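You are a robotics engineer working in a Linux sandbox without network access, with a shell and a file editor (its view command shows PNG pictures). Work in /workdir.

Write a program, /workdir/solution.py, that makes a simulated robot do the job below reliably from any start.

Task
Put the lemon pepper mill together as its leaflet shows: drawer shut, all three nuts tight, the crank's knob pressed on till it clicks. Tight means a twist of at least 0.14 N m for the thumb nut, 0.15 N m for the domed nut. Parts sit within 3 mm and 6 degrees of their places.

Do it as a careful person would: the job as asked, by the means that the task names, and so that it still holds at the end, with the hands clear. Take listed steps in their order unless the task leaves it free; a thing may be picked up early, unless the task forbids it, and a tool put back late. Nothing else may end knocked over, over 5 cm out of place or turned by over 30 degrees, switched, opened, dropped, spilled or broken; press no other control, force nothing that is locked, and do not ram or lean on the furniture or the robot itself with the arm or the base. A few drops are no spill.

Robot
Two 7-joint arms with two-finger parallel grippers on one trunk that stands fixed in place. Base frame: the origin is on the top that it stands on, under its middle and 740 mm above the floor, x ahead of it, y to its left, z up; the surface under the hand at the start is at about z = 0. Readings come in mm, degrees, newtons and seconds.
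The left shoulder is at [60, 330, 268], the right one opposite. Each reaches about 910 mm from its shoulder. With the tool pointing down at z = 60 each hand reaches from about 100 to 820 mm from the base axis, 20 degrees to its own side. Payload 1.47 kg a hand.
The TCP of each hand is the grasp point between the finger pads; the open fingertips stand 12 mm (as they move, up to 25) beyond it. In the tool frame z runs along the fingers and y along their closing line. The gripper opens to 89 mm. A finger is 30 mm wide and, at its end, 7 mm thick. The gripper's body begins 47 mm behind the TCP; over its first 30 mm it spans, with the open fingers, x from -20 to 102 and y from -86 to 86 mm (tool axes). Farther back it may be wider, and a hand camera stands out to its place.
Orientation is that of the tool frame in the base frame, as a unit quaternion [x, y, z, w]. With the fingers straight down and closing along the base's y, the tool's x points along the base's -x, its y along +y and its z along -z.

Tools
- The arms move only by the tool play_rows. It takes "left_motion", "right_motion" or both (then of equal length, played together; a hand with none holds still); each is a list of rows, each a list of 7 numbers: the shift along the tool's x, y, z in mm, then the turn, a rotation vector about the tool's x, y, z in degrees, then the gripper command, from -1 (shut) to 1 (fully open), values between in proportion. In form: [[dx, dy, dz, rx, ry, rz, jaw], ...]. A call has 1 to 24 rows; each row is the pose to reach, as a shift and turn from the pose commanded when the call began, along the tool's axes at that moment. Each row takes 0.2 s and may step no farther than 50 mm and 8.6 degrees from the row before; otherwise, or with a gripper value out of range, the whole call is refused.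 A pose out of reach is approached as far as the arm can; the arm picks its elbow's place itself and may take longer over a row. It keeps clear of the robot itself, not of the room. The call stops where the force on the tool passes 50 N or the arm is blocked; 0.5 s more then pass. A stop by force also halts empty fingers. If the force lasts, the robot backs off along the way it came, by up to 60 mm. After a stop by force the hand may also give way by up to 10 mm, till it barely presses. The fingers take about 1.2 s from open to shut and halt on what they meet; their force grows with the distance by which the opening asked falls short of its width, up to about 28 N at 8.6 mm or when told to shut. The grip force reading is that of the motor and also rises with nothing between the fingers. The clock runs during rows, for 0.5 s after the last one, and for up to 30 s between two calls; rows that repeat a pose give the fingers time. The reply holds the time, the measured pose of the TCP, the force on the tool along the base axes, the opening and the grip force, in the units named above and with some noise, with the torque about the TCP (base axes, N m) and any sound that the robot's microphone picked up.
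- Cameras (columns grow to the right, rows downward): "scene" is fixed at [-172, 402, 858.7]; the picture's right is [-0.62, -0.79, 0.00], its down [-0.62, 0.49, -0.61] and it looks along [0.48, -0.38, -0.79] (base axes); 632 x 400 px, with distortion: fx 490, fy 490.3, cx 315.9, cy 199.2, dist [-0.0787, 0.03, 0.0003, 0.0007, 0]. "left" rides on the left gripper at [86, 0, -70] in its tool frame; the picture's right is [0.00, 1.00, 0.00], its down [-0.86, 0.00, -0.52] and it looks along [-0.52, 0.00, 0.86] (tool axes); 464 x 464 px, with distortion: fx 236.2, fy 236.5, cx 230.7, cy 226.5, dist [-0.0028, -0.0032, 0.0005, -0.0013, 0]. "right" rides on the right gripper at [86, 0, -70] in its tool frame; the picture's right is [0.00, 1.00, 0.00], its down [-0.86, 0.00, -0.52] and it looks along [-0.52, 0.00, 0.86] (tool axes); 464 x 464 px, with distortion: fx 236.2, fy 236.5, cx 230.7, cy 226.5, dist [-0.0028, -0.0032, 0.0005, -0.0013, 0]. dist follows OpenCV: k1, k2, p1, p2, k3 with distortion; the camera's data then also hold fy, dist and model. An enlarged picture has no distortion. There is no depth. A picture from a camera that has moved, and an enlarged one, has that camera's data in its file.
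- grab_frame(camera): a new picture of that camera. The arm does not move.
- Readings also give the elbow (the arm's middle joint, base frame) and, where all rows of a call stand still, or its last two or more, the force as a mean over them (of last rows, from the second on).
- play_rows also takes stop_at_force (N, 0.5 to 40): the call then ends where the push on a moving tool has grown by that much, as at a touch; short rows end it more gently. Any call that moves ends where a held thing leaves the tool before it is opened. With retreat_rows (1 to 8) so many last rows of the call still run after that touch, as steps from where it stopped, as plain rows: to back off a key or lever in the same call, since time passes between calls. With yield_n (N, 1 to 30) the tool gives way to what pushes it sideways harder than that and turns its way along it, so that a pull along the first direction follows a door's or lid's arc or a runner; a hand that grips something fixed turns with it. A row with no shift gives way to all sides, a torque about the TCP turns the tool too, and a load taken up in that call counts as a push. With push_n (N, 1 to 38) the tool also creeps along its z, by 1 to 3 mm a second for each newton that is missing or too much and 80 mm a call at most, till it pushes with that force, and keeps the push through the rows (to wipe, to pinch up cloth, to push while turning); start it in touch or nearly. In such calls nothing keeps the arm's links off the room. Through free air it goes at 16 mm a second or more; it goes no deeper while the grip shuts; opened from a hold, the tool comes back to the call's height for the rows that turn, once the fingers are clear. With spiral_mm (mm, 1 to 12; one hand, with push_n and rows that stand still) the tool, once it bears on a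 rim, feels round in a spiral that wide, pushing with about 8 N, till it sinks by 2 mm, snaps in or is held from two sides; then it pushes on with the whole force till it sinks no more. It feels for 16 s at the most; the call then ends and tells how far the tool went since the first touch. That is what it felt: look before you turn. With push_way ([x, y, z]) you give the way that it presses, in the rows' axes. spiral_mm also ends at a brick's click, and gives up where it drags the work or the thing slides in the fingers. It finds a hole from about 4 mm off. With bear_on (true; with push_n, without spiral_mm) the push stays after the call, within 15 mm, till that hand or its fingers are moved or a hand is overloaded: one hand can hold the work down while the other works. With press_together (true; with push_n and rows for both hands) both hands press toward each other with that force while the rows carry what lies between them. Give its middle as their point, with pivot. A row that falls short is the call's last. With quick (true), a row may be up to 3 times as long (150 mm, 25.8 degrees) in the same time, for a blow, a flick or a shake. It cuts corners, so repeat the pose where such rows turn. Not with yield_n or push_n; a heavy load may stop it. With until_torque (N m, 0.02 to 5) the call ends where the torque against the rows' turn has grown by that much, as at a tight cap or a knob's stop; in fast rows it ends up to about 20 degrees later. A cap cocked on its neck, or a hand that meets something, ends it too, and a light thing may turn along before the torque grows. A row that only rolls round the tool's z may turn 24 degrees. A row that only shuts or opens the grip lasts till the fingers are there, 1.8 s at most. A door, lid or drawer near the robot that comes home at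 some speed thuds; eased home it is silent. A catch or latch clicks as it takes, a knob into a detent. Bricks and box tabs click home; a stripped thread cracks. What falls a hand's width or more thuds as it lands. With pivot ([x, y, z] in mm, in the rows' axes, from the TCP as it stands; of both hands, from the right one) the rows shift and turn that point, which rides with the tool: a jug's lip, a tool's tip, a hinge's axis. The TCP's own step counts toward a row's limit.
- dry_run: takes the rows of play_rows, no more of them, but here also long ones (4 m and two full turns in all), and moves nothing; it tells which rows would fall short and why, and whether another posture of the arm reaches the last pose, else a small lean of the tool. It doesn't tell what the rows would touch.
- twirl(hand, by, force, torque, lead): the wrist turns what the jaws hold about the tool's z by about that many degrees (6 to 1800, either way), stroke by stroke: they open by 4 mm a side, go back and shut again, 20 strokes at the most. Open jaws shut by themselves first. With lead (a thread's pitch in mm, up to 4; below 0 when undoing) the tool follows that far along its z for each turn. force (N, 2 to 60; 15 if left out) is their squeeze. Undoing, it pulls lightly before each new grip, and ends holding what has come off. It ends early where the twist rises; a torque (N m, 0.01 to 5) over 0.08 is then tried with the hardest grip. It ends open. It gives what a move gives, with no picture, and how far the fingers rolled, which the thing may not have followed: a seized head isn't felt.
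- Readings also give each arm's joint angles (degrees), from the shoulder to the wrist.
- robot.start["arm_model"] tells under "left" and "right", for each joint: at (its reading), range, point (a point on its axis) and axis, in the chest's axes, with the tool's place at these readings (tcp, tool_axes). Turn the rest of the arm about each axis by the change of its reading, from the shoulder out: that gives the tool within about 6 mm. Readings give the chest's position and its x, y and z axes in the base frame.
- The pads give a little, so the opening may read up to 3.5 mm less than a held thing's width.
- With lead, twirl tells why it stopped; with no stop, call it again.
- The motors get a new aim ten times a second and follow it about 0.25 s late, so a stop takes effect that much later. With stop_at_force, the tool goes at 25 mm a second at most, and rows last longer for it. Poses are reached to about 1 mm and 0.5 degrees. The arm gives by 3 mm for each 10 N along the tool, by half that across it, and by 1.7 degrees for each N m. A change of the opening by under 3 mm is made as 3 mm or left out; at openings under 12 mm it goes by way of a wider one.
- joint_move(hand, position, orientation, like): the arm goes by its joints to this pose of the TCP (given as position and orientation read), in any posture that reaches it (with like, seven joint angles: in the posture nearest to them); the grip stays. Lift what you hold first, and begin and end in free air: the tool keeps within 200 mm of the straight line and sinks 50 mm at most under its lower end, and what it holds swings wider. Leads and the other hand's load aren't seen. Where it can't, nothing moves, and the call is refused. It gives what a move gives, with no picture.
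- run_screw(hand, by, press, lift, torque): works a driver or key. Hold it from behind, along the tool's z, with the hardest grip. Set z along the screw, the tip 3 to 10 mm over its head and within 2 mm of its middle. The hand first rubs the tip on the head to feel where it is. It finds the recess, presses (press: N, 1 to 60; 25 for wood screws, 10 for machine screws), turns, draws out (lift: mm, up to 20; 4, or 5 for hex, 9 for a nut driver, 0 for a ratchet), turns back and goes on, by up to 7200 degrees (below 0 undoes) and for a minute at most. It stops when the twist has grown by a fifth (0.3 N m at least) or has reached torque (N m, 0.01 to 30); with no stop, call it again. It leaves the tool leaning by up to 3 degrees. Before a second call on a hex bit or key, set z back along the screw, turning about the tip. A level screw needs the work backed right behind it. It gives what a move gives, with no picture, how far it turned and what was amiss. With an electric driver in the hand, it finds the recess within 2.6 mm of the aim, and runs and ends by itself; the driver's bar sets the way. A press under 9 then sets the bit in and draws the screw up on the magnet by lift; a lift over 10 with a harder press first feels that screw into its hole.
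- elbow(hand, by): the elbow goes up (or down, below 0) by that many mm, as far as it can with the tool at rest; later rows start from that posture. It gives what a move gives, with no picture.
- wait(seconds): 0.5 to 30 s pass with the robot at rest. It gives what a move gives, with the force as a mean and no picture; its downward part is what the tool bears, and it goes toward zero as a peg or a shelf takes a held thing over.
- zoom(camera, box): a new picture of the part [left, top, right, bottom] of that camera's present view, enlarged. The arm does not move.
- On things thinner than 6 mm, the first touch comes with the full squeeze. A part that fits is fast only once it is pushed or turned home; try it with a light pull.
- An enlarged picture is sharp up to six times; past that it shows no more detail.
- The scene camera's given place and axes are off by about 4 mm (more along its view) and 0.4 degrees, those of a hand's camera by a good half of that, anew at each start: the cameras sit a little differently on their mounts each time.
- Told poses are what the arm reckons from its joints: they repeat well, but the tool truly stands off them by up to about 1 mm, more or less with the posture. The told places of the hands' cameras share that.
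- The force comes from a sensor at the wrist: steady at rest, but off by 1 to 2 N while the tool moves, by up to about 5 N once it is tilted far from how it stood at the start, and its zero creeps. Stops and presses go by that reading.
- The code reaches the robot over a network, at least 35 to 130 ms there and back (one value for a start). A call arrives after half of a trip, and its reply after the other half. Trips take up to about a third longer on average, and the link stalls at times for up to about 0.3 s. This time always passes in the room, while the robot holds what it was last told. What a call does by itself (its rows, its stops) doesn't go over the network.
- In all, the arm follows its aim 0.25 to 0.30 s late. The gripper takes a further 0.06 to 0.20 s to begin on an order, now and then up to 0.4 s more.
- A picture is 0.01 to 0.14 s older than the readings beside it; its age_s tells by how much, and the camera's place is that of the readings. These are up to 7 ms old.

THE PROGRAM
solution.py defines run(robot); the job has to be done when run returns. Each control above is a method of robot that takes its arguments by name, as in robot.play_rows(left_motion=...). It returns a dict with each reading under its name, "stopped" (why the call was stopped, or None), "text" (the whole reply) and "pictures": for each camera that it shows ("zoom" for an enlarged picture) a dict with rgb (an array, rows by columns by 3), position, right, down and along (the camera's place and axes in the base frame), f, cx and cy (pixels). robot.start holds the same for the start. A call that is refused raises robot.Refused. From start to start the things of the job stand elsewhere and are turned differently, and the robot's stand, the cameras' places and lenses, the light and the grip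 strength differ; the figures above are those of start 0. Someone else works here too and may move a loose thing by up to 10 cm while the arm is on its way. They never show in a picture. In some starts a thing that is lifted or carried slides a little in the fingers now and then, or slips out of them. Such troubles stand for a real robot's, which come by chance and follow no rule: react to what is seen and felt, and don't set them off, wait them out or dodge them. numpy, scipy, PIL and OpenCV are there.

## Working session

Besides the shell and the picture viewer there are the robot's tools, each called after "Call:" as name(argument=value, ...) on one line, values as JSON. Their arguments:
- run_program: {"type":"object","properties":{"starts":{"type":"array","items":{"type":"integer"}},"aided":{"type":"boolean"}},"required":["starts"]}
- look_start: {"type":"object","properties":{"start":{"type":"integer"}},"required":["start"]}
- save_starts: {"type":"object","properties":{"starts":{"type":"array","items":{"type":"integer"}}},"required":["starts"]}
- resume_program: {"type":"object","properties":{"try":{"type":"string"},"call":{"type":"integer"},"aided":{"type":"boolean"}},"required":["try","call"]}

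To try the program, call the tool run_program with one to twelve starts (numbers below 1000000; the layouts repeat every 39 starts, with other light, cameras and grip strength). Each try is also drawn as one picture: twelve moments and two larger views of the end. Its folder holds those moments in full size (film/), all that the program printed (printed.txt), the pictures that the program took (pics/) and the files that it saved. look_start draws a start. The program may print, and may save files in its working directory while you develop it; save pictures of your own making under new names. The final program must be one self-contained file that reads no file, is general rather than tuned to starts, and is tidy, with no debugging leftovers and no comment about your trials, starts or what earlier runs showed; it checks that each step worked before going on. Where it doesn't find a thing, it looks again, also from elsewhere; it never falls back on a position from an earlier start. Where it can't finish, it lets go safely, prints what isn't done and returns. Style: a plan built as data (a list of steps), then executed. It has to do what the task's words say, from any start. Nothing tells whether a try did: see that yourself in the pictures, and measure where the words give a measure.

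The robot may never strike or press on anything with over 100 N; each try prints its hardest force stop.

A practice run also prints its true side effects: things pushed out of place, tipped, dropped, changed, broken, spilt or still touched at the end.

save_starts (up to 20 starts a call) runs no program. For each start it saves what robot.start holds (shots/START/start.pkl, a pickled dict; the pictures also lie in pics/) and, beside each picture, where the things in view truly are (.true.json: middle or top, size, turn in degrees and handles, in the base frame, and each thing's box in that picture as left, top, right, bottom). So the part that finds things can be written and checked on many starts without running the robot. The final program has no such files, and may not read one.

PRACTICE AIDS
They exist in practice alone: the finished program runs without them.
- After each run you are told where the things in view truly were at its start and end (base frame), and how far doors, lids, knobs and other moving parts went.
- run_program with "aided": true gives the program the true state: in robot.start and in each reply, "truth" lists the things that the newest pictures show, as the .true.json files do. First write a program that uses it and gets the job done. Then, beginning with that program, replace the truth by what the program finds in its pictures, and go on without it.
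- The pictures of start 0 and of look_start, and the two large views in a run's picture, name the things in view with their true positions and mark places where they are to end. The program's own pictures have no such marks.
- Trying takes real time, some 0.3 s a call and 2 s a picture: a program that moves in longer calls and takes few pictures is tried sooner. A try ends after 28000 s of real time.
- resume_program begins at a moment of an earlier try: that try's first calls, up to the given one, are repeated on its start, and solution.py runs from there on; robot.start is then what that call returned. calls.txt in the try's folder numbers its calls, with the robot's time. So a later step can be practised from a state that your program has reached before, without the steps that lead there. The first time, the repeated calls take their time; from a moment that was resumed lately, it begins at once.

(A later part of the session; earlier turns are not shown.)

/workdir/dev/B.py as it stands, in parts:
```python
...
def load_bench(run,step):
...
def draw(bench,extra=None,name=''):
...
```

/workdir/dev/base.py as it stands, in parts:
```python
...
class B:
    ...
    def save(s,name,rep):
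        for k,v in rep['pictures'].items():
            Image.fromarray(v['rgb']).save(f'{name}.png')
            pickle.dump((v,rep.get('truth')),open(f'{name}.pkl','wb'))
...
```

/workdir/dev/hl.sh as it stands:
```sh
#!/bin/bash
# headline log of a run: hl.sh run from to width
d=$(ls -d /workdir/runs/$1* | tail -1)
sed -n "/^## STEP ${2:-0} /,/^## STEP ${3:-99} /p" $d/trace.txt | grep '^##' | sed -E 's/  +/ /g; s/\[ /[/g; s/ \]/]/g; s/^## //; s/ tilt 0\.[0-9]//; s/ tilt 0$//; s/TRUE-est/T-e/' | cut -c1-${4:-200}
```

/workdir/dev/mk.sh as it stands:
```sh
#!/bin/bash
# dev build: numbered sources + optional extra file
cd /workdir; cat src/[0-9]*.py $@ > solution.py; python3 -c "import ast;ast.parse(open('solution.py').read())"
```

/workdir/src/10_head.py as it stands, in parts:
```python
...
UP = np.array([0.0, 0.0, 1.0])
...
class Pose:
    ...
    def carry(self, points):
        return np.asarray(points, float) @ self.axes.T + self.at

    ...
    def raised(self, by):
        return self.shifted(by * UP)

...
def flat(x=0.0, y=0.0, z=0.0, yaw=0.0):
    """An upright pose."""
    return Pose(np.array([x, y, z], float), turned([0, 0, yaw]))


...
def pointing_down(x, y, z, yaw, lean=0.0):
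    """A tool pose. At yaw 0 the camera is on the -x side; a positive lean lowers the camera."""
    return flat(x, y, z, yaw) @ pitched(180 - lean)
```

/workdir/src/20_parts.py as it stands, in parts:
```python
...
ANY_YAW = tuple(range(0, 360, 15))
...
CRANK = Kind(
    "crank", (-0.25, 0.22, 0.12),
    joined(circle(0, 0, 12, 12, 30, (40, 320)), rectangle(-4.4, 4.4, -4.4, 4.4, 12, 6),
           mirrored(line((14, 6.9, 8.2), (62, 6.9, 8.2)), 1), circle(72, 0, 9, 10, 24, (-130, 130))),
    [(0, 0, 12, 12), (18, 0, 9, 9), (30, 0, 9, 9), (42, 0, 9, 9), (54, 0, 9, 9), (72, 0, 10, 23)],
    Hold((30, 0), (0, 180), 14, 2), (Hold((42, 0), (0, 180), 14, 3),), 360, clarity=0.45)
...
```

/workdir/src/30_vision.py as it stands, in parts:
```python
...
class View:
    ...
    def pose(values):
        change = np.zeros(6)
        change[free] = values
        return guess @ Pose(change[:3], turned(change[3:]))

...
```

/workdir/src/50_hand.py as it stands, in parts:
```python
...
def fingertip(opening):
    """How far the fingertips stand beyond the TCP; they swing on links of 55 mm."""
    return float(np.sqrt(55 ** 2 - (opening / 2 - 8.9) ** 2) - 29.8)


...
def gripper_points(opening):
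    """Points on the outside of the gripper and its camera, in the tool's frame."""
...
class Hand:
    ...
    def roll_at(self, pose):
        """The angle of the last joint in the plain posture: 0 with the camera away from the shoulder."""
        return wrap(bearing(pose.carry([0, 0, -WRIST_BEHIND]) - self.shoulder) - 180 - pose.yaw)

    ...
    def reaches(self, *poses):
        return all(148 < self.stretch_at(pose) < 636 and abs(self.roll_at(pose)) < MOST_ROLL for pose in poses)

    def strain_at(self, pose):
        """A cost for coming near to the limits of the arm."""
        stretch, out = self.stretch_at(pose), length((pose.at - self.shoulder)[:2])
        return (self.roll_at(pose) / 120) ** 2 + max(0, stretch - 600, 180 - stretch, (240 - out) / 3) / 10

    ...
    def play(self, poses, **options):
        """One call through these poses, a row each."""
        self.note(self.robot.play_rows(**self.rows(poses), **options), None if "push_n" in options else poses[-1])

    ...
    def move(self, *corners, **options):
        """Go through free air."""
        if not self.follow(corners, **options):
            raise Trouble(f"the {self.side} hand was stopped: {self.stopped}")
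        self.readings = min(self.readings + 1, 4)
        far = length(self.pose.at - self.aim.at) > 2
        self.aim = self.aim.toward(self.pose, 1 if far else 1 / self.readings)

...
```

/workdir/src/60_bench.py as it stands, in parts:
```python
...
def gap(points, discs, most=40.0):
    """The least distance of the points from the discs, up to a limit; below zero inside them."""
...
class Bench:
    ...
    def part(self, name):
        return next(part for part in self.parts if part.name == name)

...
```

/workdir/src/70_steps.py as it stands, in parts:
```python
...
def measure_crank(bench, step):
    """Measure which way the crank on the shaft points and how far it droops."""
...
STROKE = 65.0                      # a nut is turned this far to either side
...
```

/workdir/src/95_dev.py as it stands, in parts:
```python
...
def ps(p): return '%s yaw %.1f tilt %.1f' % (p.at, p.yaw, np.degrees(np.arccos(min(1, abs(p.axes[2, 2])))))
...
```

```bash
cd /workdir; dev/hl.sh 049_start5 11 17 230 | grep -v "^DRY\|^find" | head -70
```

```text
STEP 11 set the crank on t: 877.8 cpu 31
take crank left (30, 0) lean 0 cost 1.8
fit crank [198.04 29.18 0.] yaw -73.0 q 0.98 n 110 moved [0.06 0.44 0.] -0.2 T-e [-0.27 1.29 0.] dyaw 0.0
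fit crank [198.05 29.24 0.] yaw -73.2 q 0.96 n 94 moved [0.01 0.06 0.] -0.2 T-e [-0.28 0.23 0.] dyaw 0.2
fit box [379.45 65.05 0.] yaw -8.4 q 1.00 n 85 moved [0.41 -0.06 0.] -0.0 T-e [-0.45 0.95 0.] dyaw 0.4
fit shaft [379.28 65.83 56.] yaw -10.6 q 0.92 n 118 moved [-0.45 0.31 0.] -4.3 T-e [-0.28 0.17 0.] dyaw 3.6
fit crank [379.03 65.77 194.46] yaw -96.0 q 0.90 n 94 moved [-0.01 -0.04 -0.] -0.0 T-e [-0.37 1.04 -0.46] dyaw -0.0
height -0.04653353076329836 True
fit crank [379.13 63.69 126.69] yaw -97.2 tilt 5.1 q 0.93 n 110 moved [-0.14 -1.74 0.69] 3.4 T-e [0.14 0.05 -7.69] dyaw 0.2 tilt 6
STEP 12 set the domed nut on t: 928.3 cpu 33
take domed nut left (0, 0) lean 0 cost 4.6
fit domed nut [356.73 168.92 0.] yaw 0.0 q 0.79 n 94 moved [0.1 0.9 0.] 0.0 T-e [-0.73 1.08 0.] dyaw 0.0
fit domed nut [356.6 168.83 0.] yaw 0.0 q 0.87 n 98 moved [-0.13 -0.09 0.] 0.0 T-e [-0.6 1.17 0.] dyaw 0.0
fit box [379.12 65.16 0.] yaw -8.4 q 0.90 n 79 moved [-0.34 0.11 0.] 0.0 T-e [-0.12 0.84 0.] dyaw 0.4
fit shaft [378.85 63.35 56.] yaw -37.2 q 0.79 n 28 moved [-0.09 -2.59 0.] -26.7 T-e [0.15 1.65 0.] dyaw 30.2 tilt 1
fit domed nut [379.31 66.05 193.] yaw -115.8 q 0.86 n 98 moved [0.03 0.13 0.] 0.0 T-e [-0.31 -0.05 -0.] dyaw 0.0
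height 0.20017415144045003 True
fit domed nut [378.47 65.58 143.5] yaw -142.2 q 0.85 n 94 moved [-0.51 1.87 0.] 0.0 T-e [0.53 0.42 -0.5] dyaw 0.0
STEP 13 tighten the domed nut t: 970.6 cpu 35
fit crank [379.37 65.93 127.46] yaw -97.5 tilt 6.4 q 0.99 n 64 moved [0.57 2.12 0.77] -0.3 T-e [-1.1 -0.19 -10.46] dyaw 0.5 tilt 7
crank held left 26.3 [-4.3 -3.3 1.1] cost 3.1
TROUBLE tighten the domed nut the fingers did not close on the crank as they should
fit crank [379.2 65.68 127.24] yaw -94.5 tilt 6.7 q 0.96 n 64 moved [-0.17 -0.25 -0.21] 3.0 T-e [-0.76 0.24 -10.24] dyaw 0.5 tilt 6
crank held right 20.2 [-0.5 -0.2 -0.4] cost 1.5
fit domed nut [378.5 65.74 143.5] yaw -142.2 q 0.82 n 94 moved [0.02 0.16 0.] 0.0 T-e [0.5 0.26 -0.5] dyaw 0.0
wrench domed nut [0.06 0.03 0.04 0.04 0.09 0.12 0.13 0.14 0.06 0.06 0.06 0.05 0.15 0.09] 0.01
wrench domed nut [0.04 -0.03 0.21 0.22 0.23 0.09 0.08 0.07 0.08 0.08 0.08 0.08 0.1 0.1] 0.01
wrench domed nut [0.09 0.12 0.1 0.11 0.09 0.1 0.33 0.25 0.2 0.14 0.08 0.02 0.13 0.32] 0.02
wrench domed nut [0.27 0.2 0.15 0.08 -0.01 0.1 0.32 0.26 0.21 0.16 0.09 0.03 0.11 0.35] 0.01
fit domed nut [380.59 65.06 137.7] yaw -142.2 q 0.84 n 94 moved [2.09 -0.68 0.] 0.0 T-e [-0.59 0.94 -0.7] dyaw 0.0
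STEP 14 turn the crank along the box t: 1268.9 cpu 39
fit crank [379.51 65.28 126.19] yaw -92.4 tilt 1.2 q 0.85 n 56 moved [0.31 -0.4 -1.05] 2.0 T-e [-0.29 -0.3 -1.19] dyaw 0.4
fit domed nut [379.4 65.17 137.7] yaw -142.2 q 0.89 n 94 moved [-1.18 0.1 0.] 0.0 T-e [-0.4 -0.17 -0.7] dyaw 0.0
fit crank [379.38 65.87 125.9] yaw -11.2 q 0.85 n 60 moved [-0.14 0.6 -0.29] -2.8 T-e [0.27 -0.2 -0.9] dyaw 0.2
STEP 15 set the knob on t: 1320.0 cpu 40
take knob right (0, 0) lean 0 cost 3.1
fit knob [303.02 -197.87 0.] yaw 0.0 q 1.00 n 58 moved [-0.45 0.44 0.] 0.0 T-e [-0.02 -0.13 0.] dyaw 0.0
fit knob [303.21 -197.91 0.] yaw 0.0 q 0.86 n 72 moved [0.18 -0.04 0.] 0.0 T-e [-0.21 -0.09 0.] dyaw 0.0
fit box [379.29 66.34 0.] yaw -8.1 q 1.00 n 71 moved [0.17 1.17 0.] 0.3 T-e [-0.29 -0.34 0.] dyaw 0.1
fit crank [379.26 65.95 125.91] yaw -11.4 q 0.89 n 62 moved [-0.29 -1.1 0.] -0.5 T-e [0.38 -0.28 -0.91] dyaw 0.4
fit knob [450.14 51.89 192.7] yaw 108.9 tilt 1.2 q 0.79 n 72 moved [0.3 -0.23 -0.01] 0.0 T-e [-0.14 0.11 -0.7] dyaw 0.0 tilt 1
height 0.7328858558476838 True
fit knob [451.51 51.37 133.76] yaw 108.6 q 0.91 n 56 moved [0.09 -0.47 0.] 0.0 T-e [-0.51 0.63 -0.76] dyaw 0.0 tilt 2
STEP 16 press the knob on t: 1362.0 cpu 42
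TROUBLE press the knob on the right arm fell short of its pose
TROUBLE press the knob on the right arm fell short of its pose
TROUBLE press the knob on the left arm fell short of its pose
TROUBLE press the knob on the left arm fell short of its pose
TROUBLE press the knob on the left arm fell short of its pose
TROUBLE press the knob on the left arm fell short of its pose
TROUBLE press the knob on the right arm fell short of its pose
TROUBLE press the knob on the knob has not clicked
```

```bash
cd /workdir; dev/hl.sh 049_start7 0 99 200 | grep -v "^find" | awk '!/^DRY/ || n++<4' | cut -c1-260 | head -90
```

```text
STEP 0 find the parts t: 1.1 cpu 0
calibrated left [0.9 -0.41 -0.49 0.17 -0.03 0.27] [256.92 497.42 0.] yaw 106.4 [np.float64(0.9724264705882353), np.float64(0.6378676470588235)]
made out drawer 0 [0.93]
fit drawer [233.46 726.25 0.] yaw 124.3 q 0.93 n 182 moved [0. 0. 0.] 0.0 T-e [-0.71 -1.62 0.] dyaw 0.7
STEP 1 slide the drawer in t: 142.5 cpu 17
site [316.92 497.42 0.] yaw -118.6 from [256.92 497.42 0.] yaw 106.4 tilt 0.0 90 []
take box left (0, 36) lean 0 cost 3.2
fit box [257.08 497.03 0.] yaw 106.4 q 0.93 n 110 moved [0.16 -0.39 0.] -0.1 T-e [-0.08 -1.03 0.] dyaw 0.6
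fit box [257.03 496.46 0.] yaw 106.2 q 1.00 n 83 moved [-0.05 -0.57 0.] -0.2 T-e [-1.03 -0.46 0.] dyaw -0.2
fit box [317.33 496.81 0.] yaw -118.6 q 0.99 n 111 moved [0.42 -0.61 0.] -0.0 T-e [-1.33 -0.81 0.] dyaw 0.6
take drawer left (0, 19) lean 0 cost 1.3
fit drawer [233.7 726.02 0.] yaw 124.4 q 0.91 n 174 moved [0.24 -0.23 0.] 0.1 T-e [-0.95 -1.38 0.] dyaw 0.6
fit drawer [233.6 726.05 0.] yaw 124.5 q 0.66 n 128 moved [-0.1 0.03 0.] 0.1 T-e [-0.84 -1.42 0.] dyaw 0.5
fit box [316.6 497.1 0.] yaw -118.5 q 0.98 n 130 moved [-0.73 0.29 0.] 0.1 T-e [-0.6 -1.1 0.] dyaw 0.5
SLID [-1.3 -0.21 2.29] [-0. 3.43 1.2]
fit drawer [190.32 565.84 117.26] yaw -118.8 tilt 3.6 q 0.77 n 128 moved [-0.68 0.38 -0.41] -0.1 T-e [2.32 -1.78 -4.26] dyaw -0.2 tilt 3
ledge -1.5284155530974672
slide 79.5 [-0.12 -3.14 1.] None
slide 75.5 [0.37 -1.73 0.1] None
slide 69 [0.79 -0.82 0.1] None
slide 58 [-1.75 1.55 -3.] None
slide 47 [-0.2 -1.93 0.8] None
slide 39.0 [-0.3 -1.76 1.4] None
STEP 2 push the drawer shut t: 243.9 cpu 22
fit box [316.78 496.73 0.] yaw -118.7 q 0.99 n 136 moved [0.18 -0.37 0.] -0.2 T-e [0.22 -0.73 0.] dyaw 0.7
drawer out -2.1750692698248173 True
STEP 3 set the ring burr in t: 272.0 cpu 22
take ring burr left (0, 0) lean 0 cost 1.3
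fit ring burr [72.76 656.55 0.] yaw 0.0 q 0.89 n 72 moved [-0.58 -1.74 0.] 0.0 T-e [0.24 -0.55 0.] dyaw 0.0
fit ring burr [72.63 655.62 0.] yaw 0.0 q 0.86 n 72 moved [-0.14 -0.93 0.] 0.0 T-e [0.37 -0.62 0.] dyaw 0.0
TROUBLE set the ring burr in the left hand was stopped: stopped in row 10 (left hand): the held thing left the tool; the commanded pose is now the measured one
fit box [316.7 496.64 0.] yaw -118.6 q 0.99 n 136 moved [-0.08 -0.09 0.] 0.0 T-e [0.3 -0.64 0.] dyaw 0.6
made out ring burr 1 [0.17 1. 0.]
fit ring burr [212.81 583.19 0.] yaw -15.7 q 1.00 n 100 moved [0. 0. 0.] 0.0 
take ring burr left (0, 0) lean 0 cost 3.3
fit ring burr [213.13 583.51 0.] yaw -15.7 q 0.90 n 136 moved [0.32 0.31 0.] 0.0 
fit ring burr [164.38 717.39 0.] yaw -16.0 q 0.90 n 136 moved [-0.62 -2.61 0.] -0.1 
take ring burr left (5, 0) lean 35 cost 5.1
fit ring burr [163.01 717.57 0.] yaw -16.0 q 0.90 n 136 moved [-1.37 0.18 0.] 0.0 
fit ring burr [165.26 720.03 0.] yaw -16.2 q 0.93 n 72 moved [0.26 0.03 0.] 0.0 T-e [0.74 -1.03 0.] dyaw 0.0
made out ring burr 0 [1. 0. 0.]
fit ring burr [165.8 720.32 0.] yaw -16.2 q 1.00 n 72 moved [0. 0. 0.] 0.0 T-e [0.2 -1.32 0.] dyaw 0.0
take ring burr left (0, 0) lean 0 cost 1.3
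fit ring burr [165.83 720.3 0.] yaw -16.2 q 0.94 n 72 moved [0.03 -0.01 0.] 0.0 T-e [0.17 -1.3 0.] dyaw 0.0
fit ring burr [165.87 719.92 0.] yaw -16.2 q 0.89 n 72 moved [0.04 -0.39 0.] 0.0 T-e [0.13 0.08 0.] dyaw 0.0
TROUBLE set the ring burr in the left hand was stopped: stopped in row 2 (left hand): the held thing left the tool; the commanded pose is now the measured one
fit box [316.86 497.12 0.] yaw -118.7 q 1.00 n 136 moved [0.16 0.48 0.] -0.0 T-e [0.14 -1.12 0.] dyaw 0.7
made out ring burr 0 [1. 0. 0.]
fit ring burr [157.25 722.41 0.] yaw 0.0 q 1.00 n 72 moved [0. 0. 0.] 0.0 T-e [-0.25 -0.41 0.] dyaw 0.0
take ring burr left (0, 0) lean 0 cost 1.4
fit ring burr [157.15 722.32 0.] yaw 0.0 q 0.99 n 72 moved [-0.09 -0.08 0.] 0.0 T-e [-0.15 -0.32 0.] dyaw 0.0
fit ring burr [157.46 722.78 0.] yaw 0.0 q 0.89 n 72 moved [0.31 0.45 0.] 0.0 T-e [-0.46 -0.78 0.] dyaw 0.0
fit box [317.37 497.16 0.] yaw -118.6 q 0.98 n 136 moved [0.51 0.04 0.] 0.1 T-e [-0.37 -1.16 0.] dyaw 0.6
fit ring burr [316.05 497.1 118.6] yaw -88.9 q 0.74 n 72 moved [-0.28 0.05 -0.] 0.0 T-e [-0.05 -0.1 0.4] dyaw 0.0
height 16.39989417502062 True
fit ring burr [317.1 496.98 72.4] yaw -88.4 q 0.83 n 72 moved [-0.08 -0.01 0.] 0.0 T-e [-0.1 0.02 0.6] dyaw 0.0
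height 16.999708896484094 True
fit ring burr [317.44 497.4 73.] yaw -88.9 q 0.83 n 72 moved [0.05 0.11 0.] 0.0 T-e [-0.44 -0.4 -0.] dyaw 0.0
height -0.3000200366681156 True
fit ring burr [316.46 497.03 56.] yaw -88.6 q 0.99 n 72 moved [-0.11 -0.03 0.] 0.0 T-e [-0.46 -0.03 0.] dyaw 0.0
STEP 4 set the shaft in t: 660.2 cpu 61
take shaft left (0, 0) lean 0 cost 1.3
fit shaft [452.05 801.27 0.] yaw 14.5 q 0.96 n 107 moved [-0.26 0.02 0.] 28.4 T-e [-0.05 -0.27 0.] dyaw 0.5
take shaft left (0, 0) lean 0 cost 1.3
fit shaft [451.52 801.56 0.] yaw 16.8 q 0.97 n 111 moved [-0.53 0.29 0.] 2.3 T-e [0.48 -0.56 0.] dyaw -1.8
fit shaft [451.39 801.72 0.] yaw 17.3 q 0.99 n 107 moved [-0.12 0.17 0.] 0.5 T-e [0.61 -0.72 0.] dyaw -1.3
fit box [317.06 497.08 0.] yaw -118.6 q 0.99 n 101 moved [-0.31 -0.08 0.] 0.0 T-e [-0.06 -1.08 0.] dyaw 0.6
fit shaft [317.8 497.08 128.7] yaw 61.4 q 0.99 n 107 moved [0.07 -0.23 0.] -0.4 T-e [-0.8 -0.08 0.3] dyaw -0.4
height 5.385693621917653e-05 True
fit shaft [317.89 497.32 56.] yaw 62.6 q 0.95 n 110 moved [-0.01 0.24 0.] 1.2 T-e [0.11 -0.32 0.] dyaw -1.6
STEP 5 set the hopper on t: 705.0 cpu 64
take hopper left (0, 0) lean 0 cost 1.3
fit hopper [393.73 639.23 0.] yaw 84.1 q 0.81 n 176 moved [1.35 -1.4 0.] 0.5 T-e [-0.73 -0.23 0.] dyaw -0.1
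fit hopper [393.28 639.12 0.] yaw 84.3 q 0.82 n 173 moved [-0.45 -0.11 0.] 0.2 T-e [-0.28 -0.12 0.] dyaw -0.3
TROUBLE set the hopper on the left hand was stopped: stopped in row 4 (left hand): the held thing left the tool; the commanded pose is now the measured one
fit box [317.15 497.07 0.] yaw -118.6 q 0.99 n 100 moved [0.08 -0.01 0.] -0.1 T-e [-0.15 -1.07 0.] dyaw 0.6
made out hopper 0 [0.99]
fit hopper [408.96 633.9 0.] yaw 88.4 q 0.99 n 176 moved [0. 0. 0.] 0.0 T-e [0.04 -0.9 0.] dyaw 0.6
take hopper left (0, 0) lean 0 cost 1.3
fit hopper [408.86 633.92 0.] yaw 88.3 q 0.91 n 176 moved [-0.11 0.02 0.] -0.1 T-e [0.14 -0.92 0.] dyaw 0.7
fit hopper [409.23 633.77 0.] yaw 88.4 q 0.85 n 174 moved [0.37 -0.15 0.] 0.1 T-e [-0.23 -0.77 0.] dyaw 0.6
fit box [317.23 496.96 0.] yaw -118.7 q 0.91 n 87 moved [0.09 -0.11 0.] -0.0 T-e [-0.23 -0.96 0.] dyaw 0.7
fit hopper [317.06 496.69 193.7] yaw 61.5 q 0.87 n 174 moved [-0.28 -0.13 -0.] 0.0 T-e [-0.06 -0.69 -0.7] dyaw 0.5
height -0.10097871941579228 True
fit hopper [318.11 497.19 74.] yaw 61.9 q 0.92 n 122 moved [0.86 0.31 0.] 0.5 T-e [-1.11 -0.19 0.] dyaw 0.1
STEP 6 set the first thumb nut on t: 883.4 cpu 78
take first thumb nut left (0, 0) lean 0 cost 3.9
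fit first thumb nut [460.08 401.33 0.] yaw 0.0 q 1.00 n 56 moved [-0.72 -0.74 0.] 0.0 T-e [-1.08 -0.33 0.] dyaw 0.0
fit first thumb nut [459.86 401.42 0.] yaw 0.0 q 1.00 n 56 moved [-0.22 0.09 0.] 0.0 T-e [-0.86 -0.42 0.] dyaw 0.0
fit box [317.36 497.12 0.] yaw -118.6 q 1.00 n 86 moved [0.12 0.16 0.] 0.1 T-e [-0.36 -1.12 0.] dyaw 0.6
```

```bash
cd /workdir; sed -n '/^## STEP 16 /,$p' runs/049_start5/trace.txt | sed -E 's/  +/ /g; s/\[ /[/g' | cut -c1-260 | head -42; grep -n "play_rows" runs/049_start5/calls.txt | sed -n '1,2p' | cut -c1-200
```

```text
## STEP 16 press the knob on t: 1362.0 cpu 42
t: 1364.5 r follow<move<travel<go_to_best [451.1 51.5 207.2] yaw 171.9 F [-0.6 -0.2 -0.4] T [0.03 -0.07 0.01] w 41.8 j [14 18 35 100 -12 65 60] 
t: 1366.1 r open_to<press_on<carry_out [450.7 50.9 207.3] yaw 171.9 F [-0.3 -0.4 -0.3] T [0.05 -0.04 0. ] w 0.0 j [14 18 35 101 -11 64 60] 
t: 1370.7 r follow<feel<press_on<carry_out [451.6 51.5 190.8] yaw 171.9 F [-0.4 -0.2 0.7] T [0.03 -0.04 0. ] w 0.0 j [14 20 35 102 -12 62 61] stopped in row 20 (right hand): the force on the tool changed by as much as was asked; the commanded pose now lies on 
t: 1372.7 r press_on<carry_out [451.7 52.9 189.4] yaw 171.7 F [-1. -0.1 9.5] T [0.02 0.03 0.01] w 0.0 j [14 19 35 102 -12 62 61] 
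t: 1374.6 r press_on<carry_out [453.1 53.9 188.5] yaw 171.9 F [-0.9 -0.4 16.8] T [0.04 0.11 0.05] w 0.0 j [14 20 34 102 -12 61 61] heard: snap
t: 1376.2 r follow<move<press_on<carry_out [449.3 49.1 194.6] yaw 171.9 F [-0.4 -0.2 -0.4] T [0.03 -0.04 0. ] w 0.0 j [14 19 34 101 -12 64 61] 
## TROUBLE press the knob on the right arm fell short of its pose
t: 1377.2 r rest<free_hands<recover<carry_out [449.4 48.8 194.6] yaw 171.9 F [-0.3 -0.4 -0.5] T [0.04 -0.03 0. ] w 0.0 j [14 19 34 102 -12 64 61] 
t: 1378.4 r open_to<draw_back<free_hands<recover [449.4 48.8 194.6] yaw 171.9 F [-0.4 -0.3 -0.6] T [0.04 -0.04 0. ] w 14.0 j [14 19 34 102 -12 64 61] 
t: 1380.0 r follow<move<draw_back<free_hands [449.9 49.1 230.9] yaw 171.9 F [-0.5 -0.4 -0.9] T [0.05 -0.05 0. ] w 14.0 j [14 18 35 98 -11 69 60] 
t: 1385.7 r follow<move<travel<go_to_best [451.3 52.4 214.1] yaw -62.9 F [-0.4 -0.5 -0.4] T [0.05 -0.04 0. ] w 14.0 j [-1 24 53 99 -20 68 -59] 
t: 1388.4 r follow<move<travel<go_to_best [451.7 51.7 207. ] yaw -8.1 F [-0.5 -0.2 -0.4] T [0.02 -0.05 0. ] w 14.0 j [-7 28 62 99 -27 69 -110] 
t: 1389.5 r open_to<press_on<carry_out [451.7 51.8 207.1] yaw -8.1 F [-0.5 -0.3 -0.5] T [0.04 -0.06 0. ] w 0.0 j [-7 28 62 99 -27 69 -110] 
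t: 1394.4 r follow<feel<press_on<carry_out [451. 51.8 189.1] yaw -8.1 F [-0.8 -0.2 0. ] T [0.02 -0.02 0.01] w 0.0 j [-8 30 62 101 -29 67 -108] stopped in row 21 (right hand): the force on the tool changed by as much as was asked; the commanded pose now lies on
t: 1396.3 r press_on<carry_out [451.9 53.3 188.8] yaw -8.0 F [-1.6 -0.3 9.2] T [0.07 0.05 0.03] w 0.0 j [-8 30 62 101 -29 66 -108] 
t: 1398.3 r press_on<carry_out [452.7 55.2 188.5] yaw -8.0 F [-2.2 -1.5 18.8] T [0.03 0.13 0.05] w 0.0 j [-7 31 62 101 -29 66 -108] 
t: 1400.3 r press_on<carry_out [452.8 55.8 188.2] yaw -8.0 F [-1.4 -0.9 21.4] T [0.05 0.15 0.05] w 0.0 j [-7 31 62 101 -29 66 -108] 
t: 1402.2 r press_on<carry_out [453.1 56.3 188. ] yaw -7.9 F [-2.8 -1.3 26.5] T [0.05 0.2 0.05] w 0.0 j [-7 31 62 101 -29 66 -108] 
t: 1404.2 r press_on<carry_out [453.3 57.1 187.9] yaw -8.0 F [-2.3 -0.9 29.4] T [0.06 0.21 0.04] w 0.0 j [-7 31 62 101 -29 66 -108] 
t: 1406.0 r follow<move<press_on<carry_out [449.8 45.9 189.6] yaw -8.3 F [0.1 0.3 2.1] T [0.06 -0.07 -0.01] w 0.0 j [-8 29 62 102 -28 67 -108] 
## TROUBLE press the knob on the right arm fell short of its pose
t: 1407.0 r rest<free_hands<recover<carry_out [449.8 45.9 189.6] yaw -8.3 F [0. -0.1 2.2] T [0.07 -0.06 -0.01] w 0.0 j [-8 29 62 102 -28 67 -108] 
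t: 1408.2 r open_to<draw_back<free_hands<recover [450.7 45.9 189.8] yaw -8.3 F [0.2 -1.1 3.9] T [0.09 -0.04 0.02] w 14.0 j [-8 29 62 102 -29 67 -108] 
t: 1409.8 r follow<move<draw_back<free_hands [449.7 46.4 223.2] yaw -8.3 F [-0.5 -0.5 -0.7] T [0.06 -0.06 0.01] w 14.0 j [-8 27 64 98 -26 72 -110] 
t: 1415.5 r follow<move<park<use [387.7 -358.5 357.9] yaw -155.2 F [-0.6 -0.1 -0.7] T [0. -0.07 0. ] w 14.0 j [-58 -38 36 121 21 92 -53] 
t: 1417.4 r follow<move<park<use [370.8 -442.7 399.5] yaw 159.9 F [-0.6 -0.1 -0.5] T [0.01 -0.06 0. ] w 14.0 j [-75 -36 36 113 20 98 -22] 
t: 1419.7 r swing<park<use<go_to_best [127.3 -704.1 399.8] yaw 100.0 F [-0.4 -0.4 -0.7] T [0.05 -0.04 0. ] w 14.0 j [-78 -17 -2 106 0 91 1] 
t: 1422.4 r swing<park<use<go_to_best [-283.5 -619.7 399.9] yaw 40.0 F [-0.5 -0.6 -0.6] T [0.08 -0.05 0.01] w 14.0 j [-132 -4 -7 93 -1 91 1] 
t: 1424.3 l swing<use<go_to_best<press_on [128.6 704.5 400.1] yaw -99.9 F [-0.4 0.1 -0.3] T [-0.03 -0.06 0.02] w 32.0 j [-78 -17 -2 106 0 91 1] 
t: 1427.0 l swing<use<go_to_best<press_on [369.8 443.2 399.8] yaw -160.0 F [-0.8 0.6 -0.3] T [-0.08 -0.11 0.01] w 32.0 j [-20 -27 0 114 0 93 0] 
t: 1431.6 l follow<move<travel<go_to_best [451.2 51.8 207.4] yaw 171.9 F [-0.6 -0.1 -0.1] T [0. -0.06 0.02] w 32.0 j [3 4 33 117 -2 60 29] 
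t: 1433.0 l open_to<press_on<carry_out [451.1 51.8 207.3] yaw 171.9 F [-0.5 0.2 -0.3] T [-0.03 -0.06 0.02] w 0.0 j [3 4 33 117 -2 60 29] 
t: 1437.6 l follow<feel<press_on<carry_out [451.6 51.8 189.9] yaw 171.7 F [-0.6 0. 0.9] T [0.02 -0.1 0.01] w 0.0 j [4 5 32 118 -3 57 30] stopped in row 20 (left hand): the force on the tool changed by as much as was asked; the commanded pose now lies on the ro
t: 1439.5 l press_on<carry_out [452.1 51.1 189.5] yaw 171.7 F [-2.5 0.9 10.2] T [0.08 0.02 -0.02] w 0.0 j [4 5 32 118 -3 57 30] 
t: 1441.5 l press_on<carry_out [452.3 50.4 189. ] yaw 171.7 F [-5.2 1.4 17.8] T [0.11 0.14 -0.01] w 0.0 j [4 5 32 118 -3 57 30] 
t: 1443.5 l press_on<carry_out [452.5 50. 188.8] yaw 171.7 F [-6.6 2.2 21.4] T [0.13 0.21 -0.02] w 0.0 j [4 5 32 118 -3 57 30] 
t: 1445.5 l press_on<carry_out [452.7 49.3 188.9] yaw 171.6 F [-7.1 2.3 26. ] T [0.15 0.25 -0.02] w 0.0 j [4 5 32 118 -3 57 30] 
t: 1447.4 l press_on<carry_out [453.2 48.7 188.6] yaw 171.6 F [-7.6 2.9 29.2] T [0.14 0.32 -0.02] w 0.0 j [4 6 32 118 -3 57 30] 
t: 1449.0 l follow<move<press_on<carry_out [449.9 54.3 190.7] yaw 172.3 F [0.7 -0.8 2.5] T [0. -0.09 0.04] w 0.0 j [4 5 32 118 -3 58 30] 
## TROUBLE press the knob on the left arm fell short of its pose
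t: 1450.0 l rest<free_hands<recover<carry_out [449.9 54.5 190.7] yaw 172.3 F [0.8 -0.5 2.7] T [-0.02 -0.09 0.03] w 0.0 j [4 5 32 118 -3 58 30] 
2:2 2.2 s play_rows
3:3 3.2 s play_rows
```

```bash
cd /workdir; dev/hl.sh 049_start7 7 99 330 | grep -v "^find\|^fit" | awk '!/^DRY/ || n++<8' | head -20
```

```text
STEP 7 tighten the first thumb nut t: 921.8 cpu 79
wrench first thumb nut [0.11 0.06 -0.05 0.21 0.32 0.38 0.3 0.22 0.21 0.13 0.02 -0.04 0.29 0.31] 0.00
wrench first thumb nut [0.26 0.22 0.13 0.05 -0.01 0.25 0.33 0.27 0.21 0.16 0.06 0. 0.14 0.34] 0.00
STEP 8 set the second thumb nut on t: 1099.2 cpu 80
take second thumb nut left (0, 0) lean 0 cost 1.3
height 2.4012075848785344 True
height 2.3011081689779047 True
height -0.09254555981102897 True
STEP 9 tighten the second thumb nut t: 1152.3 cpu 82
TROUBLE tighten the second thumb nut no hand can turn the second thumb nut
TROUBLE tighten the second thumb nut no hand can turn the second thumb nut
TROUBLE tighten the second thumb nut no hand can turn the second thumb nut
TROUBLE tighten the second thumb nut no hand can turn the second thumb nut
TROUBLE tighten the second thumb nut no hand can turn the second thumb nut
TROUBLE tighten the second thumb nut no hand can turn the second thumb nut
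TROUBLE tighten the second thumb nut no hand can turn the second thumb nut
TROUBLE tighten the second thumb nut no hand can turn the second thumb nut
```

```bash
cd /workdir; cat > dev/t41.py <<'EOF'
exec(open('/workdir/dev/B.py').read())
b=load_bench('049_start7',9); nut=b.part('second thumb nut'); hold=nut.kind.hold; hand=b.hands[1]
print(ps(nut.pose), [(p.name,p.pose.at.round()) for p in b.parts if p.fitted])
for yaw in ANY_YAW:
    middle = pointing_down(*nut.pose.at + (hold.tips + fingertip(hold.width)) * UP, b.box.pose.yaw + yaw)
    sweep = [middle @ flat(yaw=turn) for turn in np.linspace(-STROKE, STROKE, 9)]
    g=lambda d:min(gap(pose.raised(8).carry(gripper_points(hold.width + 8)), d) for pose in sweep)
    print(yaw,hand.reaches(*sweep),'roll %.0f'%hand.roll_at(middle),'clutter %.1f'%g(b.clutter),[(p.name,round(g(p.discs),1)) for p in b.parts if p is not nut and g(p.discs)<8])
from PIL import Image
Image.fromarray(draw(b)[1]).resize((900,560)).save('dev/m.png')
EOF
python3 dev/t41.py
```

```text
[346.55 548.79  84.  ] yaw 91.0 tilt 0.0 [('hopper', array([318., 497.,  74.])), ('drawer', array([275., 520.,   8.])), ('ring burr', array([316., 496.,  56.])), ('first thumb nut', array([286., 441.,  78.])), ('second thumb nut', array([347., 549.,  84.])), ('shaft', array([318., 497.,  56.]))]
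0 True roll -24 clutter 40.0 [('hopper', -0.3)]
15 True roll -39 clutter 40.0 [('hopper', -0.4), ('shaft', 0.3)]
30 True roll -54 clutter 40.0 [('hopper', -0.6), ('shaft', 0.5)]
45 True roll -69 clutter 40.0 [('hopper', -0.8), ('shaft', 0.9)]
60 True roll -84 clutter 40.0 [('hopper', -0.9), ('shaft', 0.8)]
75 False roll -99 clutter 40.0 [('hopper', -0.9), ('shaft', 0.6)]
90 False roll -114 clutter 40.0 [('hopper', -0.9), ('shaft', 0.5)]
105 False roll -129 clutter 40.0 [('hopper', -0.9), ('shaft', 0.6)]
120 False roll -144 clutter 40.0 [('hopper', -0.9), ('shaft', 0.8)]
135 False roll -159 clutter 40.0 [('hopper', -0.8), ('shaft', 0.9)]
150 False roll -174 clutter 40.0 [('hopper', -0.5), ('shaft', 0.5)]
165 False roll 171 clutter 40.0 [('hopper', -0.4), ('shaft', 0.3)]
180 False roll 156 clutter 40.0 [('hopper', -0.3)]
195 False roll 141 clutter 40.0 [('hopper', -0.4), ('shaft', 0.3)]
210 False roll 126 clutter 40.0 [('hopper', -0.6), ('shaft', 0.5)]
225 False roll 111 clutter 40.0 [('hopper', -0.8), ('shaft', 0.9)]
240 False roll 96 clutter 40.0 [('hopper', -0.9), ('shaft', 0.8)]
255 True roll 81 clutter 40.0 [('hopper', -0.9), ('shaft', 0.6)]
270 True roll 66 clutter 40.0 [('hopper', -0.9), ('shaft', 0.5)]
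285 True roll 51 clutter 40.0 [('hopper', -0.9), ('shaft', 0.6)]
300 True roll 36 clutter 40.0 [('hopper', -0.9), ('shaft', 0.8)]
315 True roll 21 clutter 40.0 [('hopper', -0.8), ('shaft', 0.9)]
330 True roll 6 clutter 40.0 [('hopper', -0.5), ('shaft', 0.5)]
345 True roll -9 clutter 40.0 [('hopper', -0.4), ('shaft', 0.3)]
```

View /workdir/dev/m.png

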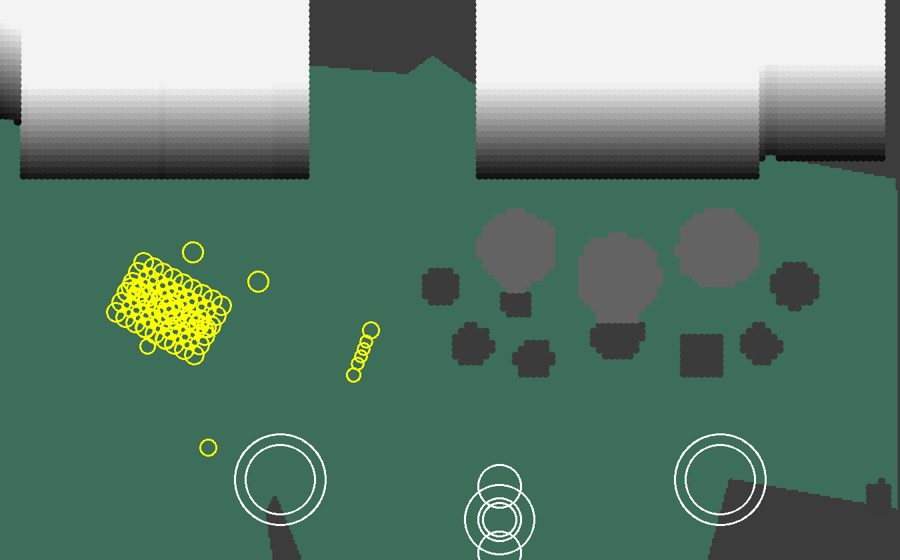

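```bash
cd /workdir; for s in 6 4; do dev/hl.sh 049_start$s 13 99 200 | grep -v "^find\|^DRY"; done; sed -n '/^## STEP 17 /,$p' runs/049_start6/trace.txt | grep "true_crank<carry\|feel<true" | sed -E 's/  +/ /g; s/\[ /[/g; s/ j \[[^]]*\]//' | cut -c1-180 | head -24
```

```text
STEP 13 tighten the domed nut t: 1174.2 cpu 47
fit crank [391.04 143.71 126.48] yaw 63.9 tilt 4.6 q 0.96 n 66 moved [-0.95 -1.59 0.06] -0.7 T-e [0.62 0.83 -6.48] dyaw 0.1 tilt 5
crank held left 19.6 [0. 0.6 -0.4] cost 2.8
fit domed nut [392.38 142.51 143.5] yaw 58.5 q 0.82 n 94 moved [0.52 -0.92 0.] 0.0 T-e [0.62 0.49 -0.5] dyaw 0.0 tilt 1
wrench domed nut [0.12 0.1 0.12 0.06 0.08 0.06 0.06 0.2 0.2 0.06 0.13 0.07 0.06 0.1] 0.01
wrench domed nut [0.08 0.07 0.09 0.13 0.09 0.09 0.09 0.08 0.1 0.09 0.16 0.31 0.24 0.2] 0.01
wrench domed nut [0.11 0.05 -0.02 0.22 0.3 0.24 0.19 0.12 0.04 -0.06 0.26 0.31 0.24 0.18] 0.02
wrench domed nut [0.12 0.07 -0.01 0.25 0.31 0.26 0.18 0.11 0.05 -0.02 0.27 0.29 0.23 0.17] 0.01
fit domed nut [392.23 142.38 137.7] yaw 58.5 q 0.84 n 94 moved [-0.15 -0.12 0.] 0.0 T-e [0.77 0.62 -0.7] dyaw 0.0
STEP 14 turn the crank along the box t: 1455.3 cpu 50
fit crank [393.02 143.53 125.71] yaw 66.8 tilt 1.0 q 0.75 n 61 moved [1.98 -0.19 -0.77] 2.9 T-e [-0.69 0.26 -1.71] dyaw 0.2 tilt 1
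fit domed nut [392.78 143.56 137.7] yaw 58.5 q 0.85 n 94 moved [0.55 1.17 0.] 0.0 T-e [0.22 0.44 -0.7] dyaw 0.0 tilt 1
fit crank [392.78 143.52 125.72] yaw 154.2 q 0.71 n 56 moved [-0.24 -0.01 0.01] 0.7 T-e [-0.32 0.14 -0.72] dyaw -0.2
STEP 15 set the knob on t: 1503.5 cpu 52
take knob left (0, 0) lean 0 cost 5.0
fit knob [361.58 48.25 0.] yaw 0.0 q 1.00 n 58 moved [0.1 -0.03 0.] 0.0 T-e [-0.58 0.75 0.] dyaw 0.0
fit knob [362.06 48.34 0.] yaw 0.0 q 0.85 n 72 moved [0.48 0.09 0.] 0.0 T-e [-0.06 -0.34 0.] dyaw 0.0
fit box [392.31 142.98 0.] yaw 153.5 q 1.00 n 84 moved [1.41 -1.32 0.] 0.0 T-e [-0.31 0.02 0.] dyaw -0.5
fit crank [392.63 143.36 125.71] yaw 154.2 q 0.88 n 56 moved [-1.56 1.17 -0.01] -0.0 T-e [-0.17 0.3 -0.71] dyaw -0.2
SLID [-1.2 0.07 0.6] [-0. 1.51 -0.]
fit knob [327.76 175.22 193.01] yaw 94.4 tilt 1.7 q 0.89 n 72 moved [-0.7 0.01 0.01] 0.0 T-e [0.24 0.78 -0.01] dyaw 0.0
height 0.4704503742318309 True
fit knob [327.52 174.86 134.47] yaw 94.2 q 1.00 n 62 moved [-0.27 0.08 0.] 0.0 T-e [0.48 0.14 0.53] dyaw 0.0 tilt 1
STEP 16 press the knob on t: 1544.1 cpu 53
STEP 17 true the crank t: 1557.4 cpu 53
fit box [392.56 143.05 0.] yaw 153.5 q 0.99 n 84 moved [0.25 0.07 0.] 0.0 T-e [-0.56 -0.05 0.] dyaw -0.5
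fit crank [392.46 143.39 125.38] yaw 154.3 tilt 2.0 q 0.52 n 32 moved [-0.41 -0.04 -0.34] 0.1 T-e [-1. 0.26 -2.38] dyaw -0.3 tilt 2
fit crank [393.01 143.15 126.11] yaw 154.6 tilt 1.4 q 0.73 n 35 moved [0.13 -0.28 0.4] 0.1 T-e [-1.55 0.5 -3.11] dyaw -0.6 tilt 2
STEP 13 tighten the domed nut t: 1009.2 cpu 40
fit crank [364.78 93.33 126.06] yaw -78.3 tilt 3.6 q 0.88 n 66 moved [-0.58 0.78 0.59] 0.2 T-e [-0.06 -1.09 -5.06] dyaw 0.3 tilt 4
crank held right 20.0 [-1.2 -0.8 -1.3] cost 2.1
fit domed nut [364.43 93.44 143.5] yaw 42.2 q 0.88 n 94 moved [0.32 0.11 0.] 0.0 T-e [-0.43 -0.44 -0.5] dyaw 0.0
wrench domed nut [0.06 -0.05 0.11 0.13 0.09 0.06 0.05 0.06 0.05 0.17 0.21 0.2 0.08 0.07] -0.01
wrench domed nut [0.08 0.09 0.07 0.08 0.07 0.11 0.09 0.11 0.1 0.1 0.09 0.15 0.1 0.39] -0.01
wrench domed nut [0.33 0.28 0.19 0.14 0.06 -0.05 0.34 0.34 0.25 0.21 0.14 0.06 -0.05 0.41] -0.01
wrench domed nut [0.33 0.26 0.2 0.14 0.07 -0.04 0.37 0.32 0.28 0.22 0.14 0.05 -0.06 0.42] -0.01
fit domed nut [366.36 93.28 137.7] yaw 42.2 q 0.80 n 94 moved [1.93 -0.16 0.] 0.0 T-e [-0.36 -0.28 -0.7] dyaw 0.0
STEP 14 turn the crank along the box t: 1296.1 cpu 43
fit crank [364.92 93.93 125.61] yaw -77.9 q 0.81 n 56 moved [0.14 0.6 -0.45] 0.4 T-e [-0.19 -0.69 -0.61] dyaw -0.1
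STEP 15 set the knob on t: 1309.5 cpu 44
take knob right (0, 0) lean 0 cost 1.3
fit knob [348.32 -177.72 0.] yaw 0.0 q 1.00 n 58 moved [0.24 0.47 0.] 0.0 T-e [-0.32 -0.28 0.] dyaw 0.0
fit knob [348.3 -177.48 0.] yaw 0.0 q 0.90 n 72 moved [-0.02 0.24 0.] 0.0 T-e [-0.3 0.48 0.] dyaw 0.0
fit box [365.15 92.85 0.] yaw -78.1 q 0.99 n 70 moved [-0.29 -0.55 0.] 0.3 T-e [-0.15 0.15 0.] dyaw 0.1
fit crank [365.07 93.73 125.61] yaw -78.1 q 0.93 n 55 moved [0.45 0.35 0.] -0.5 T-e [-0.35 -0.49 -0.61] dyaw 0.1
fit knob [380.47 23.53 193.6] yaw 12.0 q 0.85 n 72 moved [0.04 0.3 0.] 0.0 T-e [-0.47 -0.53 -0.6] dyaw 0.0 tilt 1
height 0.9336940354060062 True
fit knob [381.01 21.45 134.17] yaw 11.9 q 0.92 n 56 moved [0.34 -1.57 0.] 0.0 T-e [-0.01 -0.45 -1.17] dyaw 0.0 tilt 2
STEP 16 press the knob on t: 1351.5 cpu 45
STEP 17 true the crank t: 1367.0 cpu 45
fit box [365.41 93.08 0.] yaw -78.1 q 1.00 n 84 moved [0.26 0.23 0.] -0.0 T-e [-0.41 -0.08 0.] dyaw 0.1
fit crank [364.87 95.03 125.65] yaw -78.6 tilt 1.9 q 0.74 n 32 moved [-0.46 1.08 0.03] -0.5 T-e [0.45 -3.67 -2.65] dyaw -0.4 tilt 2
fit crank [365.47 92.71 125.76] yaw -77.4 tilt 1.1 q 0.83 n 32 moved [0.6 -2.32 0.11] 1.2 T-e [-0.34 -0.61 -0.76] dyaw 0.4
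t: 1569.9 l rest<measure_crank<true_crank<carry_out [374.8 154.1 276. ] yaw 150.1 F [-0.2 -0.1 0.6] T [-0.04 -0.03 0.01] w 0.0 
```

```bash
cd /workdir; cat > /tmp/e4.py <<'EOF'
import sys; sys.path.insert(0,'dev'); from ed import F
with F('50') as f:
    f.rep('''    def swing(self, pose):
''','''    def ease_off(self):
        """Rise from a push, which leaves the commanded pose well beyond the measured one."""
        self.play([self.aim.raised(z) for z in range(4, 40, 4)])
        self.aim, self.readings = self.pose, 1

    def swing(self, pose):
''')
with F('70') as f:
    f.rep('''    hand.move(above, stride=4)
    if not clicked:''','''    hand.ease_off()
    if not clicked:''')
    f.rep('''            if room > 0:
                choices.append((hand.strain_at(middle) + 20 / (room + 1), hand,''','''            if room > -4:
                choices.append((hand.strain_at(middle) + 30 / (room + 5), hand,''')
    f.rep('''THREAD_PITCH = 1.0
''','''THREAD_PITCH = 1.0
NUT_SPARE = 7.0                    # how much wider than a nut the fingers may open beside the hopper
''')
    f.rep("hold.width + 8)","hold.width + NUT_SPARE)",None)
    f.rep("range(-45, 46, 15)):","range(-30, 31, 15)):")
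    f.rep("abs(aside) / 45","(aside / 16) ** 2")
    f.rep("if abs(hand.opening - 19) > 4:","if not 15 < hand.opening < 28:")
    f.rep('''    if quality > 0.55:
        crank.pose = pose
    return quality > 0.55''','''    if quality > CRANK.clarity:
        crank.pose = pose
    return quality > CRANK.clarity''')
    f.rep('''    for _ in range(3):
        measure_crank(bench, step)
        knob.pose''','''    for pulls in range(4):
        measure_crank(bench, step)
        knob.pose''')
    f.rep('''if abs(crank.pose.dip) < 1.5 and abs(wrap''','''if pulls and abs(knob.pose.at[2] - (level @ step.seat).at[2]) < 1.7 and abs(wrap''')
EOF
python3 /tmp/e4.py && dev/mk.sh; cat dev/t35.py; python3 dev/t35.py 2>&1 | tail -5 | cut -c1-600; for r in 048_start2 048_start3; do dev/hl.sh $r 17 99 200 | grep -v "^find\|^DRY"; done
```

```text
exec(open('/workdir/dev/B.py').read())
b=load_bench('032_start37',1); b.clutter=np.zeros((0,4))
for h in b.hands: h.mount_error=np.ones(6)
def build(b,site):
    for p in b.parts: p.pose=None
    b.box.pose=site
    for n,s in (('hopper',flat(0,0,74)),('shaft',flat(0,0,56)),('first thumb nut',flat(62,0,78)),('second thumb nut',flat(-62,0,78)),('collar',flat(0,0,110)),('domed nut',flat(0,0,143.5)),('drawer',DRAWER_SHUT)):
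        b.part(n).pose=site@s
for x in range(180,620,60):
    row=''
    for y in range(-300,501,50):
        res=[]
        for yaw in range(0,180,15):
            site=flat(x,y,0,yaw); studs=site.carry([[-62,0,0],[72,0,0]])
            W=[h for h in b.hands if all(245<length((s-h.shoulder)[:2])<640 for s in studs) and 330<length((site.at-b.other(h).shoulder)[:2])<870]
            if not W: continue
            build(b,site); res.append(min(turns_on_seat(b,CRANK,site@flat(0,0,126)).values()))
        row+='%9s'%('-' if not res else '%.0f/%d'%(np.median(res),sum(r>=50 for r in res)))
    print(x,row)
360       3/0      3/0      2/0      2/0      2/0      1/0      1/0      1/0      2/0      2/0      2/0      3/0      3/0      3/0      3/0      3/0        -
420       3/0      2/0      2/0      2/0      1/0      2/0      2/0      2/0      1/0      2/0      2/0      2/0      3/0      3/0      3/0      3/0        -
480       2/0      2/0      2/0      2/0      2/0      2/0      2/0      2/0      2/0      2/0      2/0      2/0      2/0      2/0      2/0        -        -
540       3/0      3/0      3/0      2/0      2/0      3/0      3/0      3/0      2/0      2/0      3/0      3/0      3/0      3/0        -        -        -
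600       3/0      3/0      3/0      4/0      3/0      3/0      3/0      3/0      3/0      3/0      3/0      3/0      3/0      3/0        -        -        -
STEP 17 true the crank t: 1742.4 cpu 60
fit box [365.03 26.51 0.] yaw -61.8 q 1.00 n 74 moved [-0.06 0.17 0.] -0.0 T-e [-0.03 0.49 0.] dyaw -0.2
fit crank [364.99 26.06 125.82] yaw -61.0 tilt 2.3 q 0.98 n 31 moved [-0.31 -0.18 0.05] 1.3 T-e [1.04 -1.45 -3.82] dyaw -0.0 tilt 3
fit crank [366.14 26.05 125.69] yaw -60.8 tilt 3.3 q 0.83 n 30 moved [1.14 -0.01 -0.12] 0.2 T-e [-0.64 0.26 -0.69] dyaw 0.8
fit crank [365.66 25.74 125.37] yaw -59.2 tilt 1.7 q 0.92 n 30 moved [-0.48 -0.31 -0.32] 1.5 T-e [0.32 -0.74 -1.37] dyaw 0.2 tilt 1
STEP 17 true the crank t: 1570.3 cpu 63
fit box [277.12 482.02 0.] yaw 99.7 q 0.94 n 69 moved [-0.25 -0.01 0.] 0.1 T-e [-0.12 -0.02 0.] dyaw 0.3
fit crank [277.8 482.09 125.89] yaw 106.1 tilt 1.9 q 0.98 n 32 moved [0.4 0.12 0.06] -0.9 T-e [-1.16 1.27 -3.89] dyaw -0.1 tilt 3
fit crank [277.91 481.35 125.85] yaw 100.8 q 0.85 n 29 moved [0.11 -0.74 -0.04] -5.3 T-e [-0.24 1.29 -0.85] dyaw 0.2 tilt 1
```

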